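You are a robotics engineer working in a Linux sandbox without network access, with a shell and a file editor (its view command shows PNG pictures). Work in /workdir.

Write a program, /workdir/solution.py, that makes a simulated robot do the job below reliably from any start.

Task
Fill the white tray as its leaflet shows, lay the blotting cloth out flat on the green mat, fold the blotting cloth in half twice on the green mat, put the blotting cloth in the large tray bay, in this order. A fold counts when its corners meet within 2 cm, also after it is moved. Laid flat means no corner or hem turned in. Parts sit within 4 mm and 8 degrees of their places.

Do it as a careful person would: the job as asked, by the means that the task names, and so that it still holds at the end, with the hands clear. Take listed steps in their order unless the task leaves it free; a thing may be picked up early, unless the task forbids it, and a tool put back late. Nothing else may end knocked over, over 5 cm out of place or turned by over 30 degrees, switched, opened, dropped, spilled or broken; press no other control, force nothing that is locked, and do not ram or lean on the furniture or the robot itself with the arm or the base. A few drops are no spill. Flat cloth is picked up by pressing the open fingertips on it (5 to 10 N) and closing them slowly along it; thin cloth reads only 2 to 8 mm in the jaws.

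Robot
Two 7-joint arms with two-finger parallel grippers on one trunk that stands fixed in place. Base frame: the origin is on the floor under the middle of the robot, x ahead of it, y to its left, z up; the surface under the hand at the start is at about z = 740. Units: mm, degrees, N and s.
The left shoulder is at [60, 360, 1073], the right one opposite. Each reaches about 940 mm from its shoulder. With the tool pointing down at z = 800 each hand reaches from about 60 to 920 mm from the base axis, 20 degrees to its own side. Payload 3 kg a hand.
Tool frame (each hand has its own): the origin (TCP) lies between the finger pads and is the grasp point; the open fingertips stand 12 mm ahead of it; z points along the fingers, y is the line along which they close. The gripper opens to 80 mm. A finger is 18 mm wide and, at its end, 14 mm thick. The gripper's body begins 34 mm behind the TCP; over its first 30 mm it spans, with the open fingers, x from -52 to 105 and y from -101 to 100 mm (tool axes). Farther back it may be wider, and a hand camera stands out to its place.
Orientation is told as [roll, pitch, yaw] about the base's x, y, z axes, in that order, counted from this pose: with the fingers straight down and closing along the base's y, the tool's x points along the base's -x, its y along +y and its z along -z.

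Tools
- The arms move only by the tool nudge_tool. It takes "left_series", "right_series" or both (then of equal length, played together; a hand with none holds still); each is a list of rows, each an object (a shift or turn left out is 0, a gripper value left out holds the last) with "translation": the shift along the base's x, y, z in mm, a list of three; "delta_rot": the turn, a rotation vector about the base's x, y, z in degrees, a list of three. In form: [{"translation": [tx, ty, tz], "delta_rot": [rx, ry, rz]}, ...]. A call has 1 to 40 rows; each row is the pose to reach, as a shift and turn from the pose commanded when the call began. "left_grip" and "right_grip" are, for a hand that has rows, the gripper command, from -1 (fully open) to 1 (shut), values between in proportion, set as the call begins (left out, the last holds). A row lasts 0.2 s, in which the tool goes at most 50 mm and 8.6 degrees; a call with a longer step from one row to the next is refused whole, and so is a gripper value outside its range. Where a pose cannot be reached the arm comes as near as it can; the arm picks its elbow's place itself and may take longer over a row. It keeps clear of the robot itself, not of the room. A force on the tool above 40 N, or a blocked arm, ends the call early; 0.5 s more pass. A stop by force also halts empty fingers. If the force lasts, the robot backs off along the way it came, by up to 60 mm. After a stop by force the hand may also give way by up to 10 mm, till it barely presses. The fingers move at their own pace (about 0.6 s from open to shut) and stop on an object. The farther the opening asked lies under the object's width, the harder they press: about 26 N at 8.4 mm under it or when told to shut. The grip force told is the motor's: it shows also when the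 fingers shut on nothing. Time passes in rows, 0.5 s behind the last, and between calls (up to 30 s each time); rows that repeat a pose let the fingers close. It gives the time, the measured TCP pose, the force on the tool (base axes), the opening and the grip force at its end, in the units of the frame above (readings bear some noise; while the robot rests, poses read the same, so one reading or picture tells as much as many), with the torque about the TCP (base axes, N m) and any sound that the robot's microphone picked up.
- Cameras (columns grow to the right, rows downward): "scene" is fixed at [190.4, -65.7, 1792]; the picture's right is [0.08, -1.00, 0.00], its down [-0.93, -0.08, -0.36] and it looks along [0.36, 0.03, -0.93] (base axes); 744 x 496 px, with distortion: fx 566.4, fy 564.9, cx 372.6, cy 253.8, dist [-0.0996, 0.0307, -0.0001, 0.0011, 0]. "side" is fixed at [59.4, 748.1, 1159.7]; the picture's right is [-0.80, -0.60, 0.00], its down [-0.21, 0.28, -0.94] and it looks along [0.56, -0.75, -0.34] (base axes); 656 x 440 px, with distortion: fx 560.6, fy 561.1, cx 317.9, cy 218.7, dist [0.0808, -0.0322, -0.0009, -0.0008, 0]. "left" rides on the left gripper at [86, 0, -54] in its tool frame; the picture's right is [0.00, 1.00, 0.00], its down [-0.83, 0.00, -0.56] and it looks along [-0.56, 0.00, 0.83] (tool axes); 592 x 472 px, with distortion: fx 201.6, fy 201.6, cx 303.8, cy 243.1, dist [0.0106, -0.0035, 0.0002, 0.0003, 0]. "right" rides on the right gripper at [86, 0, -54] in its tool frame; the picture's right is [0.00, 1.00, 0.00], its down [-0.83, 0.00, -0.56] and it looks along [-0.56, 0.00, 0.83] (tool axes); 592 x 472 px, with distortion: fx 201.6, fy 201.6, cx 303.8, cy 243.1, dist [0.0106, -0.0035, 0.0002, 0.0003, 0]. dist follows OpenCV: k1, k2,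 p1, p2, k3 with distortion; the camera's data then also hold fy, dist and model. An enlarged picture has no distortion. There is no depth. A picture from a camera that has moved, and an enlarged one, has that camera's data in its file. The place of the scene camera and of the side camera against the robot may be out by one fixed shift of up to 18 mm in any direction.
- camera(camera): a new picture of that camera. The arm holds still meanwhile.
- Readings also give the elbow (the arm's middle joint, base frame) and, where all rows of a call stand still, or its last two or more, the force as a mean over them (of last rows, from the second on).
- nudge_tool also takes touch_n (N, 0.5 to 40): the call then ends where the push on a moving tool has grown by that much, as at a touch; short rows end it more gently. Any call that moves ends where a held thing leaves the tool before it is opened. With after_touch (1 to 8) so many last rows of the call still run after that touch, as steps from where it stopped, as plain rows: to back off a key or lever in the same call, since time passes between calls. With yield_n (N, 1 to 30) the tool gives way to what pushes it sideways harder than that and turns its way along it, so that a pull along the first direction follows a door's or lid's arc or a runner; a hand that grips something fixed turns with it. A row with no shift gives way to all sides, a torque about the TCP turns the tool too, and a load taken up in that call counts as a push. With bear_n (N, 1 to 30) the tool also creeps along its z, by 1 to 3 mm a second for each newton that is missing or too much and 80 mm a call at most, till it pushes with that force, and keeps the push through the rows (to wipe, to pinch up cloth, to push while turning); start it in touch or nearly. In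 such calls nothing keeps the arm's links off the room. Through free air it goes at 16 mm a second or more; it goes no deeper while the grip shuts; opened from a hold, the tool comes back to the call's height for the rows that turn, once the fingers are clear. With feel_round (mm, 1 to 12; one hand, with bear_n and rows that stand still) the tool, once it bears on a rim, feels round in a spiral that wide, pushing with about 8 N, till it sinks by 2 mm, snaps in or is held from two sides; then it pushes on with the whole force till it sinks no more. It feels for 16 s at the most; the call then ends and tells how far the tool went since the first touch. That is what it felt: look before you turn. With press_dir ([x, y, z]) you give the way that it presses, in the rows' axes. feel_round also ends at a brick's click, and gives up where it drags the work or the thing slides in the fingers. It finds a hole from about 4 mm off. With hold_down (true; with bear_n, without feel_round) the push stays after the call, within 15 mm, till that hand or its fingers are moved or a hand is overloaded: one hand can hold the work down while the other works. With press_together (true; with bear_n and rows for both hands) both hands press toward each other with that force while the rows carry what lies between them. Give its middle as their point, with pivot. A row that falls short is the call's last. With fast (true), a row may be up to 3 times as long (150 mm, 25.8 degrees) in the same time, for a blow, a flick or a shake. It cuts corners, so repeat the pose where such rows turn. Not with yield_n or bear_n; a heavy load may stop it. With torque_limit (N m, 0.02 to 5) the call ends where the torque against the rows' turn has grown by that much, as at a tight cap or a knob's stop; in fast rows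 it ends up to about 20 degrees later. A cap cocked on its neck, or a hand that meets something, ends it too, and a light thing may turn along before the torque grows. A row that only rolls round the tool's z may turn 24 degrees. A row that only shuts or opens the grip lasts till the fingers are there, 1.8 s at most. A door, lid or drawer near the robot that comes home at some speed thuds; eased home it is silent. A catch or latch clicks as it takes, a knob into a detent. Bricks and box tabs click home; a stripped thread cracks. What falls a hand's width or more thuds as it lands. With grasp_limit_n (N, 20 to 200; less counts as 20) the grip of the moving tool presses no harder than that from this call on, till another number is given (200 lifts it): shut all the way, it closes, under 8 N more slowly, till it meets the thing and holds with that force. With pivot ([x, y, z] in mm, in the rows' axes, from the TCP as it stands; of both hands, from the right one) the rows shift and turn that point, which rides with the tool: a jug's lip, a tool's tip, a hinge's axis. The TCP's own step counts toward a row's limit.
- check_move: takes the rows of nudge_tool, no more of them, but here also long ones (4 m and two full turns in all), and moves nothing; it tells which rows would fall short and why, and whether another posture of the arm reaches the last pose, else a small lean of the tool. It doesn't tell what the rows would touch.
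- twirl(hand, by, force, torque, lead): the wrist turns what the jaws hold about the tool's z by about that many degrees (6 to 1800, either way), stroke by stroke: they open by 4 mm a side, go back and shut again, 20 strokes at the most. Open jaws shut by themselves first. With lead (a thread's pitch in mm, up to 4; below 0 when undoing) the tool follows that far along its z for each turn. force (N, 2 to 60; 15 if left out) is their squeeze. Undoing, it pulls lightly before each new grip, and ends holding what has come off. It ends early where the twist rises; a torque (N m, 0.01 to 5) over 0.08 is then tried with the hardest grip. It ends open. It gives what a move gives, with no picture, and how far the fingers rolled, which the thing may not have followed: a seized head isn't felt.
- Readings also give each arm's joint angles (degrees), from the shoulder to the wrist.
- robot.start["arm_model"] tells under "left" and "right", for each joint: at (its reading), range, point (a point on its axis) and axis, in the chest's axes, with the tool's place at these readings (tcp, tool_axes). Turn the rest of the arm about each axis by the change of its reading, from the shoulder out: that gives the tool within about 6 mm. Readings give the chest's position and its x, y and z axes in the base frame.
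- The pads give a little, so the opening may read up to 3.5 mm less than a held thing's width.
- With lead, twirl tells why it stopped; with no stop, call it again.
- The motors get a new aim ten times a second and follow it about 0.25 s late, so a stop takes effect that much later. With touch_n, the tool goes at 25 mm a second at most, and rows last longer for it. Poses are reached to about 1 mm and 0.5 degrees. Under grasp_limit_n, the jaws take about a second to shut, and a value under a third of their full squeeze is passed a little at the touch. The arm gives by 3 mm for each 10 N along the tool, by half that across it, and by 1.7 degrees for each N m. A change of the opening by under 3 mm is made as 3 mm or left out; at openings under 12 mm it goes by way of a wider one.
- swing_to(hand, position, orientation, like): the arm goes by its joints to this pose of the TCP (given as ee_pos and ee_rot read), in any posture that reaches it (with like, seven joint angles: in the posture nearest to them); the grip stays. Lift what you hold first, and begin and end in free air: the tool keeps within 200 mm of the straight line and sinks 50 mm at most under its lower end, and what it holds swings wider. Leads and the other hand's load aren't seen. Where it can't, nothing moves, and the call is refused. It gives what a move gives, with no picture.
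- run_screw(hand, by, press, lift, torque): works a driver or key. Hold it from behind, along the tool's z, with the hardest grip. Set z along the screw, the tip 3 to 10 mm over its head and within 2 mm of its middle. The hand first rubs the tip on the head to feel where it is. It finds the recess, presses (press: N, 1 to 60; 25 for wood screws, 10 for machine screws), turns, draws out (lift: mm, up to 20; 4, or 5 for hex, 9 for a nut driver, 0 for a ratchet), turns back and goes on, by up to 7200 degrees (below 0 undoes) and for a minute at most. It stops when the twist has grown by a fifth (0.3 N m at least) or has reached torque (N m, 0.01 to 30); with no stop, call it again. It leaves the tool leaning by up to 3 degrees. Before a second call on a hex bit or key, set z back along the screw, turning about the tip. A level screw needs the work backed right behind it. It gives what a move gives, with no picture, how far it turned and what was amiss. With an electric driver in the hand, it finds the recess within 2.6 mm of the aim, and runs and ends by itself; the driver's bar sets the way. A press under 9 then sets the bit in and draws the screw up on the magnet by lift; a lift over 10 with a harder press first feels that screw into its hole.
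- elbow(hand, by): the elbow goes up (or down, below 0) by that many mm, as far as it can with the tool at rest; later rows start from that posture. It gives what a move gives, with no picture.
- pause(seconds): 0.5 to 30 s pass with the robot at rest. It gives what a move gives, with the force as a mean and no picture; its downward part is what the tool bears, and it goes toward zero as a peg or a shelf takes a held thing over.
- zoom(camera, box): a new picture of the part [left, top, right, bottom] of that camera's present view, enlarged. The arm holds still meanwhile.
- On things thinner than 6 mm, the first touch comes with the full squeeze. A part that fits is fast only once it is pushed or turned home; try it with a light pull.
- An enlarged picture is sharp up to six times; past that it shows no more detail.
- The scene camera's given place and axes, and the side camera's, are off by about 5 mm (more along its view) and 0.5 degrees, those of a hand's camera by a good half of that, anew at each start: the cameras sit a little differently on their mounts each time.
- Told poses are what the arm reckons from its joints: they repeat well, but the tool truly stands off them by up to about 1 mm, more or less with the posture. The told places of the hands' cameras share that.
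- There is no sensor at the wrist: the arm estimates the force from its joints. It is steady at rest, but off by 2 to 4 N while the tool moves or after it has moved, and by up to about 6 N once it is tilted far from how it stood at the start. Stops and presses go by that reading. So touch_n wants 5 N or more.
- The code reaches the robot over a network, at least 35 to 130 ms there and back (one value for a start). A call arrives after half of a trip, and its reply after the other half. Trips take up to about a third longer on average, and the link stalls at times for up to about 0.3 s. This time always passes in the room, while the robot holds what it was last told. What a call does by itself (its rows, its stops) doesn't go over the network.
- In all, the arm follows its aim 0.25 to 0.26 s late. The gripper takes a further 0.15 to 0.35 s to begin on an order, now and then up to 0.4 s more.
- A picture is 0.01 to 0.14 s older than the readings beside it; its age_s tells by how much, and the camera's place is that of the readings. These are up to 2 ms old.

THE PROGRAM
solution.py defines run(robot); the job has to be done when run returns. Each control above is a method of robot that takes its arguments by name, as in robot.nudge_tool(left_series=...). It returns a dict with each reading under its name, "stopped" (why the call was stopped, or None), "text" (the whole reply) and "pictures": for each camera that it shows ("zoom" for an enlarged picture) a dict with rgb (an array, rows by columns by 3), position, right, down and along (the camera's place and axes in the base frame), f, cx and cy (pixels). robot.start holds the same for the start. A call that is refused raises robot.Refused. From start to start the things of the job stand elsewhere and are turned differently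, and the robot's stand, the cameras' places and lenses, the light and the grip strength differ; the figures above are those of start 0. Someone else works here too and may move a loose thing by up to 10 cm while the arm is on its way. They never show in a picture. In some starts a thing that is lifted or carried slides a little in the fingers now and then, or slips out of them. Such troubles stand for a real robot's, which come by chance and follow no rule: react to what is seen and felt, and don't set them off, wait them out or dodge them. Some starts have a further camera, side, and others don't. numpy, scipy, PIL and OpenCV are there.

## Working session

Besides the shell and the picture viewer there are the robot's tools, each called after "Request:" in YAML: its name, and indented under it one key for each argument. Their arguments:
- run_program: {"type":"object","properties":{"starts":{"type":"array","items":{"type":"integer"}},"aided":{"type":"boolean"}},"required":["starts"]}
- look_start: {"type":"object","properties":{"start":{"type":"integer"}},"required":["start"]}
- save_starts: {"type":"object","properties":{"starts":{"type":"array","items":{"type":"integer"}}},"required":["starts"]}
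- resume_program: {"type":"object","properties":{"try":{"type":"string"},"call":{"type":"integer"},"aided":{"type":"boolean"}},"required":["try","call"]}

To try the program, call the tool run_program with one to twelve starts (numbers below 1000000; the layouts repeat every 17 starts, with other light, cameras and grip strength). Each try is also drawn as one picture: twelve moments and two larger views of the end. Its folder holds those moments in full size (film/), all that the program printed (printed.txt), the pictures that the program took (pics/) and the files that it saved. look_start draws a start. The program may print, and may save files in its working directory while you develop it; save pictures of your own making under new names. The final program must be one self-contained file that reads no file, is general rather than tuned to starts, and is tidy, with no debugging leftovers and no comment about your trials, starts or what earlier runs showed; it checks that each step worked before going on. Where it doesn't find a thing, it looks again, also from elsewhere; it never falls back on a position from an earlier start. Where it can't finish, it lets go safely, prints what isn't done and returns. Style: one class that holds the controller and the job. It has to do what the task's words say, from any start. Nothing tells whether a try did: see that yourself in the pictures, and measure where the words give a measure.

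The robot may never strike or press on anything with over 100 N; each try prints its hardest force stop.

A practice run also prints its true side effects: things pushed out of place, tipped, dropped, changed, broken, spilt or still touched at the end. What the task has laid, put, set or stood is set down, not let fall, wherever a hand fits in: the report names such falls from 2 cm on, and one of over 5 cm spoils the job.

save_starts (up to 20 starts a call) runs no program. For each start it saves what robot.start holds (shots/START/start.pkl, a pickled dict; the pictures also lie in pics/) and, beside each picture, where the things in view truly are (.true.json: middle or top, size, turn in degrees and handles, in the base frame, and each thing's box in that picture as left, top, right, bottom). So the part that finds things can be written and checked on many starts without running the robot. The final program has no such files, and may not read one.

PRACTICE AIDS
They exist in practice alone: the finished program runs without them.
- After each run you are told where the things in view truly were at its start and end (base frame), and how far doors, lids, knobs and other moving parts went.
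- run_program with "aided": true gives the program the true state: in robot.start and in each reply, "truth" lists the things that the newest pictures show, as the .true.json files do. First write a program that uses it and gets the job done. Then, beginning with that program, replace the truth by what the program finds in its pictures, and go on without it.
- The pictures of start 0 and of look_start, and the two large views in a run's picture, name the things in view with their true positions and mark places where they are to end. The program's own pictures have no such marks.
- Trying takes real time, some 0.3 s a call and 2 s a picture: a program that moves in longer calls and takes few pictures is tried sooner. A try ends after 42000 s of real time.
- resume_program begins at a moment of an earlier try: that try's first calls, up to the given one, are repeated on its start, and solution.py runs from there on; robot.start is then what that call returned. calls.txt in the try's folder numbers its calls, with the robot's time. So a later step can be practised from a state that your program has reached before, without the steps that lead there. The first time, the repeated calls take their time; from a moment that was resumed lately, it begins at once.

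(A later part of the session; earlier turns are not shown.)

```bash
cd /workdir && ls -la . dev && wc -l dev/p*.py
```

```text
.:
total 128
drwxr-xr-x   8 agent agent  4096 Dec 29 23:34 .
drwxr-xr-x  22 root  root   4096 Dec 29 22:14 ..
drwxr-xr-x   2 agent agent  4096 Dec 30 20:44 __pycache__
drwxr-xr-x   2 agent agent  4096 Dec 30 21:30 dev
drwxr-xr-x   2 agent agent  4096 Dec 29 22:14 pics
drwxr-xr-x 133 agent agent  4096 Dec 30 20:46 runs
drwxr-xr-x  19 agent agent  4096 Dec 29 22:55 shots
-rw-r--r--   1 agent agent 79599 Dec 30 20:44 solution.py
drwxr-xr-x   3 agent agent  4096 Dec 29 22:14 start0
-rw-r--r--   1 agent agent  1025 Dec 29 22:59 summ.py

dev:
total 312
drwxr-xr-x 2 agent agent  4096 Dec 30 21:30 .
drwxr-xr-x 8 agent agent  4096 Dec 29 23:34 ..
-rwxr-xr-x 1 agent agent   408 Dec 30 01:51 b0.sh
-rw-r--r-- 1 agent agent   358 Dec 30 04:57 b1.sh
-rw-r--r-- 1 agent agent   194 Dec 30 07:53 b2.sh
-rw-r--r-- 1 agent agent  2427 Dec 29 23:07 base.py
-rw-r--r-- 1 agent agent  2155 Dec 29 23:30 edge.py
-rw-r--r-- 1 agent agent   579 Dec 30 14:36 emb.py
-rw-r--r-- 1 agent agent  2152 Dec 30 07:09 kin.py
-rw-r--r-- 1 agent agent   199 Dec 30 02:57 last.sh
-rw-r--r-- 1 agent agent 15844 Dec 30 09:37 layouts.pkl
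-rw-r--r-- 1 agent agent  1923 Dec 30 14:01 lv.py
-rw-r--r-- 1 agent agent  2017 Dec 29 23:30 meas1.py
-rw-r--r-- 1 agent agent  2470 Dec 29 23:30 meas2.py
-rw-r--r-- 1 agent agent   499 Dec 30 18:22 mk.sh
-rw-r--r-- 1 agent agent   605 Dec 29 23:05 mont.py
-rw-r--r-- 1 agent agent   312 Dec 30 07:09 off.py
-rw-r--r-- 1 agent agent  3031 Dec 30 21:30 offc.py
-rw-r--r-- 1 agent agent   441 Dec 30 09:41 offp.py
-rw-r--r-- 1 agent agent  2272 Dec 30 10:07 offv.py
-rw-r--r-- 1 agent agent 12255 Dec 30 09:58 old_p5.py
-rw-r--r-- 1 agent agent  2882 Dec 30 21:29 p0_head.py
-rw-r--r-- 1 agent agent  4708 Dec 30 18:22 p1_shapes.py
-rw-r--r-- 1 agent agent  7526 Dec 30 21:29 p2_motion.py
-rw-r--r-- 1 agent agent 13597 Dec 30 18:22 p3_vision.py
-rw-r--r-- 1 agent agent 11346 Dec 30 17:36 p4_look.py
-rw-r--r-- 1 agent agent 16192 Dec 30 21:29 p5_cloth.py
-rw-r--r-- 1 agent agent 15877 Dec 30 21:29 p6_parts.py
-rw-r--r-- 1 agent agent  4125 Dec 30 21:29 p7_main.py
-rw-r--r-- 1 agent agent  4044 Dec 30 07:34 t_aid.py
-rw-r--r-- 1 agent agent  1771 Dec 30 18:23 t_all.py
-rw-r--r-- 1 agent agent  1754 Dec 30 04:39 t_butt.py
-rw-r--r-- 1 agent agent  1157 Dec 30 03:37 t_cal.py
-rw-r--r-- 1 agent agent  6098 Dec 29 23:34 t_cloth1.py
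-rw-r--r-- 1 agent agent  5048 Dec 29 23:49 t_cloth2.py
-rw-r--r-- 1 agent agent  9435 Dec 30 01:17 t_cloth3.py
-rw-r--r-- 1 agent agent  2863 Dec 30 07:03 t_dry.py
-rw-r--r-- 1 agent agent  1961 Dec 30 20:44 t_emb.py
-rw-r--r-- 1 agent agent  1957 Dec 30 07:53 t_f2.py
-rw-r--r-- 1 agent agent  2691 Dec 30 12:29 t_f3.py
-rw-r--r-- 1 agent agent  2367 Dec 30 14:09 t_f4.py
-rw-r--r-- 1 agent agent   376 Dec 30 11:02 t_fill.py
-rw-r--r-- 1 agent agent  1752 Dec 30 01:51 t_fold.py
-rw-r--r-- 1 agent agent  1723 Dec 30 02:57 t_fold2.py
-rw-r--r-- 1 agent agent   998 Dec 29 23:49 t_head.py
-rw-r--r-- 1 agent agent  2313 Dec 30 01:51 t_head2.py
-rw-r--r-- 1 agent agent  2597 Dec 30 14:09 t_log.py
-rw-r--r-- 1 agent agent  1784 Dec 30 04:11 t_pack.py
-rw-r--r-- 1 agent agent   968 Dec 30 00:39 t_pinch.py
-rw-r--r-- 1 agent agent   996 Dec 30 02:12 t_pinch2.py
-rw-r--r-- 1 agent agent  2926 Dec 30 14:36 t_r1.py
-rw-r--r-- 1 agent agent   422 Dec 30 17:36 t_r2.py
-rw-r--r-- 1 agent agent   906 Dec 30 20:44 t_r3.py
-rw-r--r-- 1 agent agent   391 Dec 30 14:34 tail.py
-rw-r--r-- 1 agent agent   198 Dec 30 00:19 truth.py
   90 dev/p0_head.py
  114 dev/p1_shapes.py
  149 dev/p2_motion.py
  273 dev/p3_vision.py
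  192 dev/p4_look.py
  289 dev/p5_cloth.py
  272 dev/p6_parts.py
   86 dev/p7_main.py
 1465 total
```

```bash
cd /workdir && cat dev/p5_cloth.py
```

```text
    # ---------------------------------------------------------------- holding cloth

    def tips(self, hand, point, yaw, opening=0.0, lean=(0.0, 0.0)):
        """The pose that puts the fingertips at a point, leaning outward if the reach demands it."""
        rot = self.leaned(hand, point + UP * TIP, yaw, lean, spare=8.0)[1]
        tcp = point - TIP * rot[:, 2]
        return tcp + UP * (point[2] - lowest((tcp, rot), opening)[0]), rot

    def level_tips(self, hand, point, yaw, opening):
        """As tips, but with both fingertips at one height: the hand leans only across its jaws."""
        for pitch in sorted(range(-30, 31, 2), key=abs):
            rot = tool_rot(yaw, pitch * toward(yaw)[:2])
            tcp = point - TIP * rot[:, 2]
            pose = tcp + UP * (point[2] - lowest((tcp, rot), opening)[0]), rot
            if self.spare_reach(hand, pose) > 4:
                break
        return pose

    def press(self, poses, depth):
        """Lower hands to their poses and by that depth beyond, so slowly at the end that they don't knock."""
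        heights = np.linspace(8, -depth, int((8 + depth) / 2.5) + 2)
        paths = {h: self.route(h, [(point + UP * 10, rot)], 8) + [(point + UP * z, rot) for z in heights]
                 for h, (point, rot) in poses.items()}
        if not self.play(paths):
            raise Unfinished("something stopped the hands on their way down")

    def reach_cloth(self, poses, opening):
        """Bring open fingertips over their poses and see that the cloth is still there."""
        for hand, (point, rot) in poses.items():
            if not self.travel({hand: (point + UP * 24, rot)}, opening=opening):
                raise Unfinished("the hands did not get to the cloth")
        for hand in poses:
            self.check_cloth(hand)

    def shut_on_cloth(self, hands):
        self.at_cloth = list(hands)
        self.grip(hands, 0)
        self.grip(hands, 0)
        if not self.holds_cloth(hands):
            raise Unfinished("the cloth was not caught")

    def line_grasp(self, right, left, inset=0.0):
        """Poses for both hands near the ends of a line across the cloth, or by that inset beside it."""
        along = unit(left - right)
        inward = np.cross(UP, along) * inset
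        return {"right": self.level_tips("right", right + inward + along * PINCH_SIDE, heading(along), PINCH),
                "left": self.level_tips("left", left + inward - along * PINCH_SIDE, heading(-along), PINCH)}

    def pinch(self, poses):
        """Pinch one layer of cloth with both hands."""
        self.reach_cloth(poses, PINCH)
        self.press(poses, 3.5)
        self.shut_on_cloth(HANDS)

    def holds_cloth(self, hands):
        return all(self.width(hand) > 0.8 for hand in hands)

    def carry_cloth(self, steps):
        """Lead the hands through poses, step by step, and check that they still hold the cloth."""
        hands = list(steps[0])
        for _ in range(3):
            self.play({h: [step[h] for step in steps] for h in hands})
            if not self.holds_cloth(hands):
                raise Unfinished("the cloth left the fingers")
            gaps = [max(norm(self.pose(h)[0] - step[h][0]) for h in hands) for step in steps]
            if gaps[-1] < 8:
                return
            steps = steps[int(np.argmin(gaps)):]
            self.raise_elbows(hands)
        raise Unfinished("the arms could not follow the cloth's way")

    def trailing(self, hand, point, yaw, lean=(0.0, 0.0)):
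        """As tips, but near the arm's own base the hand leans so that its wrist stays farther out."""
        out = (point - self.shoulder[hand])[:2]
        return self.tips(hand, point, yaw, lean=lean - unit(out) * np.clip(0.15 * (440 - norm(out)), 0, 34))

    def pair(self, middle, angle, span, lean=(0.0, 0.0)):
        """Both hands on a level line of that heading, the left one ahead, their cameras outward."""
        half = toward(angle) * span / 2
        return {"left": self.trailing("left", middle + half, angle + 180),
                "right": self.trailing("right", middle - half, angle, lean)}

    @staticmethod
    def laying_way(hang, drag, last):
        """Way (ahead, up) of the fingertips that lays down cloth hanging from them, its far end at 0.

        The end touches down earlier and is dragged to its place, which keeps its hem from turning in.
        """
        count = int((hang + drag) / 10)
        way = [(-drag - 20, hang + 48), (-drag - 16, hang + 34), (-drag - 9, hang + 21)]
        return way + [((hang + 4) * k - drag * (1 - k) ** 2, last + (hang + 12 - last) * (1 - k))
                      for k in np.arange(count + 1) / count]

    # ---------------------------------------------------------------- laying the cloth out

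    def cloth_place(self):
        """Middle of the flat cloth on the mat: at easy reach, and as far left as the tray allows."""
        mat = self.things["mat"]
        tray = local(mat, carry(self.things["tray"], SOLIDS["tray"]))
        left = np.clip(tray[:, 1].min() - 32, CLOTH + 8 - MAT_SIZE[1] / 2, MAT_SIZE[1] / 2 - 15)
        room = (MAT_SIZE[0] - CLOTH) / 2 - 16
        return carry(mat, [np.clip(500 - mat[0][0], -room, room), left - CLOTH / 2, 0])

    def lay_out(self, right, left):
        """Lift the cloth by the edge between two corners and lay it on the mat, away from the robot."""
        angle = heading(left - right)
        self.pinch(self.line_grasp(right, left, PINCH / 2 + HEM))
        hang, span = CLOTH - PINCH - HEM, CLOTH - 2 * PINCH_SIDE + 2
        held = {h: at_height(carry(self.aim[h], [0, 0, TIP]), BENCH + 6) for h in HANDS}
        first_span, forward = norm(held["left"] - held["right"]), max(0.0, 510 - held["right"][0])
        lean, steps = np.array([5, 18]) * (angle < 45), []
        for k in ease(np.arange(1, 25) / 24):
            turned, width = angle + (90 - angle) * k, first_span + (span - first_span) * min(1, 3 * k)
            middle = held["right"] + toward(turned) * width / 2 + [forward * k, 0, (hang + 85) * k]
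            steps.append(self.pair(middle, turned, width, lean * min(1, 6 * k, 2 - 2 * k)))
        self.carry_cloth(steps)
        self.raise_elbows()
        ahead, beside = self.things["mat"][1].T[:2]
        square, touch = heading(beside), self.cloth_place() - ahead * CLOTH / 2
        way = [touch + ahead * s + UP * z for s, z in self.laying_way(hang, min(100.0, touch[0] - 290), 11)]
        over = at_height(way[0], middle[2])
        self.carry_cloth([self.pair(middle + (over - middle) * [k ** 2, k, k], 90 + (square - 90) * k, span)
                          for k in ease(np.arange(1, 25) / 24)])
        self.raise_elbows()
        self.carry_cloth([self.pair(point, square, span) for point in [(over + way[0]) / 2] + way])
        self.shift(HANDS, -ahead * 6 - UP * 12, 4)
        for opening in (14, 28, 42):
            self.shift(HANDS, -ahead * 7, 3.5, opening=opening)
        self.move({h: (self.aim[h][0] + ahead * 48 + beside * out, self.aim[h][1])
                   for h, out in zip(HANDS, (4, -4))}, 6)
        self.shift(HANDS, UP * 50, 15)

    # ---------------------------------------------------------------- folding

    @staticmethod
    def end_grasp(edge, along, tilt=1.2):
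        """The pose that takes both layers at a strip's end: one finger on them, one on the mat beyond."""
        return edge + along * (END_PINCH / 2 - 4) + UP * TIP, tool_rot(heading(along) + 90, along[:2] * tilt)

    def strip_place(self, middle, beside):
        """Where the middle of the strip's open edge is to lie, so that a hand fits at its left end."""
        mat, ahead, points = self.things["mat"], np.cross(beside, UP), self.obstacles()
        nearest = max(410.0, mat[0][0] - MAT_SIZE[0] / 2 + 55)

        def cost(place):
            left, right = place + beside * (CLOTH / 2 + 4), place - beside * (CLOTH / 2 + 4)
            gap = min(beyond_tray(self.things["tray"], line(left, left + ahead * CLOTH / 2)[:, :3]).min() - 3,
                      clearance(self.end_grasp(left + ahead * CLOTH / 2 * END_SHARE, -beside), END_PINCH, points))
            over = -MAT_SIZE[1] / 2 - local(mat, right)[1]
            return (5 * max(0, 6 - gap) + max(0, over + 25) * 0.3 + max(0, over + 8)
                    + 0.05 * abs((place - middle) @ beside) + 0.08 * abs(place[0] - nearest - 10))

        return min((middle + ahead * (x - middle[0]) + beside * y
                    for x in nearest + np.arange(-20, 51, 10) for y in range(-40, 31, 2)), key=cost)

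    def fold_across(self):
        """First fold: both hands lift the cloth's middle line and lay it down away from the robot."""
        near_left, near_right, far_right, far_left = self.corners(self.cloth)
        left, right = (near_left + far_left) / 2, (near_right + far_right) / 2
        angle = heading(left - right)
        left, right = self.edge_point(left, toward(angle)), self.edge_point(right, -toward(angle))
        self.pinch(self.line_grasp(right, left))
        middle, span = (left + right) / 2, norm(left - right) - 2 * PINCH_SIDE
        hang, (ahead, beside) = (CLOTH - PINCH) / 2, self.things["mat"][1].T[:2]
        place, square = self.strip_place(middle, beside), heading(beside)
        way = [place + ahead * s + UP * z for s, z in self.laying_way(hang, 20, 9) + [(hang + 10, 6)]]
        rise = way[0] - middle
        self.carry_cloth([self.pair(middle + rise * [k ** 3, k ** 3, k] + UP * 6 * (1 - k),
                                    angle + (square - angle) * k ** 3, span) for k in ease(np.arange(1, 15) / 14)]
                         + [self.pair(point, square, span) for point in way])
        self.grip(HANDS, 24, 3)
        self.move({h: [(self.aim[h][0] + ahead * s + UP * z, self.aim[h][1]) for s, z in ((18, 8), (30, 45))]
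                   for h in HANDS}, 12)

    def load(self, hand):
        """Force and torque on a hand at rest."""
        self.play({hand: [self.aim[hand]] * 3})
        return np.r_[self.state[hand + "_wrist_force"], self.state[hand + "_ft_torque"]]

    def take_end(self, hand, edge, along):
        """Take both layers at the strip's end: the finger on the mat pushes them against the other."""
        tilt = 1.2
        self.reach_cloth({hand: self.end_grasp(edge, along)}, END_PINCH)
        for _ in range(4):
            point, rot = self.end_grasp(edge, along, tilt)
            self.move({hand: [(point + UP * 12, rot), (point + UP * 5, rot)]}, 6)
            free = self.load(hand)
            self.move({hand: (point - UP * 5, rot)}, 2.5)
            load = self.load(hand) - free
            lever = 1000 * np.cross(along, UP) @ load[3:] / max(load[2], 8.0)
            print('lv', round(lever), end=' ')
            if -16 < lever < 7:
                break
            tilt = np.clip(tilt + 0.025 * (lever + 4), 0.5, 2.4)
        self.play({hand: [(point - UP * 5 + along * (END_PINCH / 2 - 2) * k, rot) for k in (0.1, 0.45, 0.8, 1, 1, 1)]},
                  0, grasp_limit_n=40)
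        self.shut_on_cloth([hand])

    def unroll(self, hand, pin, along):
        """Hold the folded cloth down with one finger while the other smooths its hem out."""
        rot = tool_rot(heading(along) + 90, along[:2] * 4)
        outward, point = rot[:, 1] * np.sign(rot[:, 1] @ along), pin - TIP * rot[:, 2]
        self.move({hand: (point + UP * 50, rot)}, 20, opening=0)
        self.press({hand: (point, rot)}, 0)
        for opening in range(16, 81, 16):
            self.move({hand: (point + outward * opening / 2, rot)}, 4, opening=opening)
        self.shift([hand], UP * 50, 12)

    def fold_over(self):
        """Second fold: the right hand lays the strip's left end on its right end, the left hand watching."""
        near_left, near_right, far_right, far_left = self.corners(self.cloth)
        along = unit(near_right + far_right - near_left - far_left)

        def ends(share):
            return (self.edge_point(near_left + (far_left - near_left) * share, -along),
                    self.edge_point(near_right + (far_right - near_right) * share, along))

        def lead(*way):
            goals = [self.tips("right", left + unit(right - left) * s + UP * z, heading(along) + 90) for s, z in way]
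            self.carry_cloth([{"right": pose} for pose in self.route("right", goals, 10)])

        (left, right), (first, last) = ends(END_SHARE), ends(0.2)
        start, stop = END_PINCH - 6, norm(right - left) - END_PINCH - 4
        self.take_end("right", left, along)
        print('w', self.width("right"), end=' ')
        lead((start + 3, 14), (start + 18, 28), (start + 36, 41), (start + 58, 45))
        print('trail', cloth_end(self.look("right"), first + UP * 2, -along, 70), end=' ')
        lead((stop - 45, 45))
        slid = cloth_end(self.look("right"), last + UP * 2, along, 30)
        stop += slid
        lead((stop - 22, 36), (stop - 8, 18), (stop, 8))
        crease = (first + last) / 2 + along * slid
        self.travel({"left": self.tips("left", crease + [40, 110, 150], 0)}, opening=80)
        for _ in range(2):
            short = 2 * cloth_end(self.look("left"), crease + UP * 4, -along, 60) + 6
            print('slid', slid, 'short', short, end=' ')
            if abs(short) < 3 or short > 50:
                break
            stop += max(short, -12)
            lead((stop, 8))
        self.park(["left"])
        self.shift(["right"], -UP * 6, 3)
        for opening in (16, 32, 48):
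            self.shift(["right"], along * 8, 4, opening=opening)
        self.shift(["right"], UP * 50, 12)
        for share in (0.68, 0.28):
            self.unroll("right", ends(share)[1] + along * (slid - 92) + UP * 0.5, along)

    # ---------------------------------------------------------------- putting the cloth away

    def way_into_bay(self, hand, yaw):
        """The heading at which to lay the packet in the bay, where it first touches, and where the hand ends."""
        tray, options = self.things["tray"], []
        bay, parts = carry(tray, [*BAY, TRAY_FLOOR]), self.obstacles("tray")
        for angle in heading(tray[1][:, 0]) + np.array([45, 135, 225, 315]):
            touch, end = bay + toward(angle) * 100, bay - toward(angle) * (95 - CORNER_DEPTH)
            pose = self.tips(hand, end + UP * 6, angle)
            options.append((abs(wrap(angle - yaw)) + 10 * max(0, abs(self.roll(hand, end, angle)) - 130)
                            + 30 * norm(yaw_and_lean(pose[1])[1])
                            + 50 * max(0, 8 - clearance(pose, 64, parts)), angle, touch, end))
        return min(options, key=lambda option: option[0])[1:]

    def put_away(self):
        """Take the packet by its open corner, where all four layers end, and lay it in the bay."""
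        hand, hang = "right", 170.0
        _, corner, _, opposite = self.corners(self.cloth)
        inward = unit(opposite - corner)
        yaw, spot = heading(inward), corner + inward * CORNER_DEPTH
        grasp = {hand: (spot + UP * TIP, tool_rot(yaw))}
        self.reach_cloth(grasp, 80)
        self.press(grasp, 1)
        self.shut_on_cloth([hand])
        self.carry_cloth([{hand: self.tips(hand, spot + inward * 80 * k * k + UP * (4 + (hang + 75) * k), yaw)}
                          for k in ease(np.arange(1, 17) / 16)])
        for _ in range(3):
            angle, touch, end = self.way_into_bay(hand, yaw)
            over = self.tips(hand, at_height(touch, BENCH + hang + 79), angle)
            self.carry_cloth([{hand: pose} for pose in self.between(hand, self.aim[hand], over, ease(np.arange(1, 21) / 20))])
            if self.still_there(self.look(hand), "tray"):
                break
        way = [touch + UP * (hang + z) for z in (65, 45, 28, 20)]
        way += [touch + (end - touch) * k + UP * (6 + (hang + 14) * (1 - k) ** 1.25) for k in np.arange(1, 21) / 20]
        self.carry_cloth([{hand: self.tips(hand, point, angle)} for point in way])
        self.grip([hand], 64, 4)
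        self.shift([hand], UP * 45, 15)
        self.grip([hand], 0)
        self.move({hand: [self.tips(hand, end + toward(angle) * s + UP * z, angle)
                          for s, z in ((50, 40), (50, 7), (-22, 6), (-22, 50))]}, 8)
```

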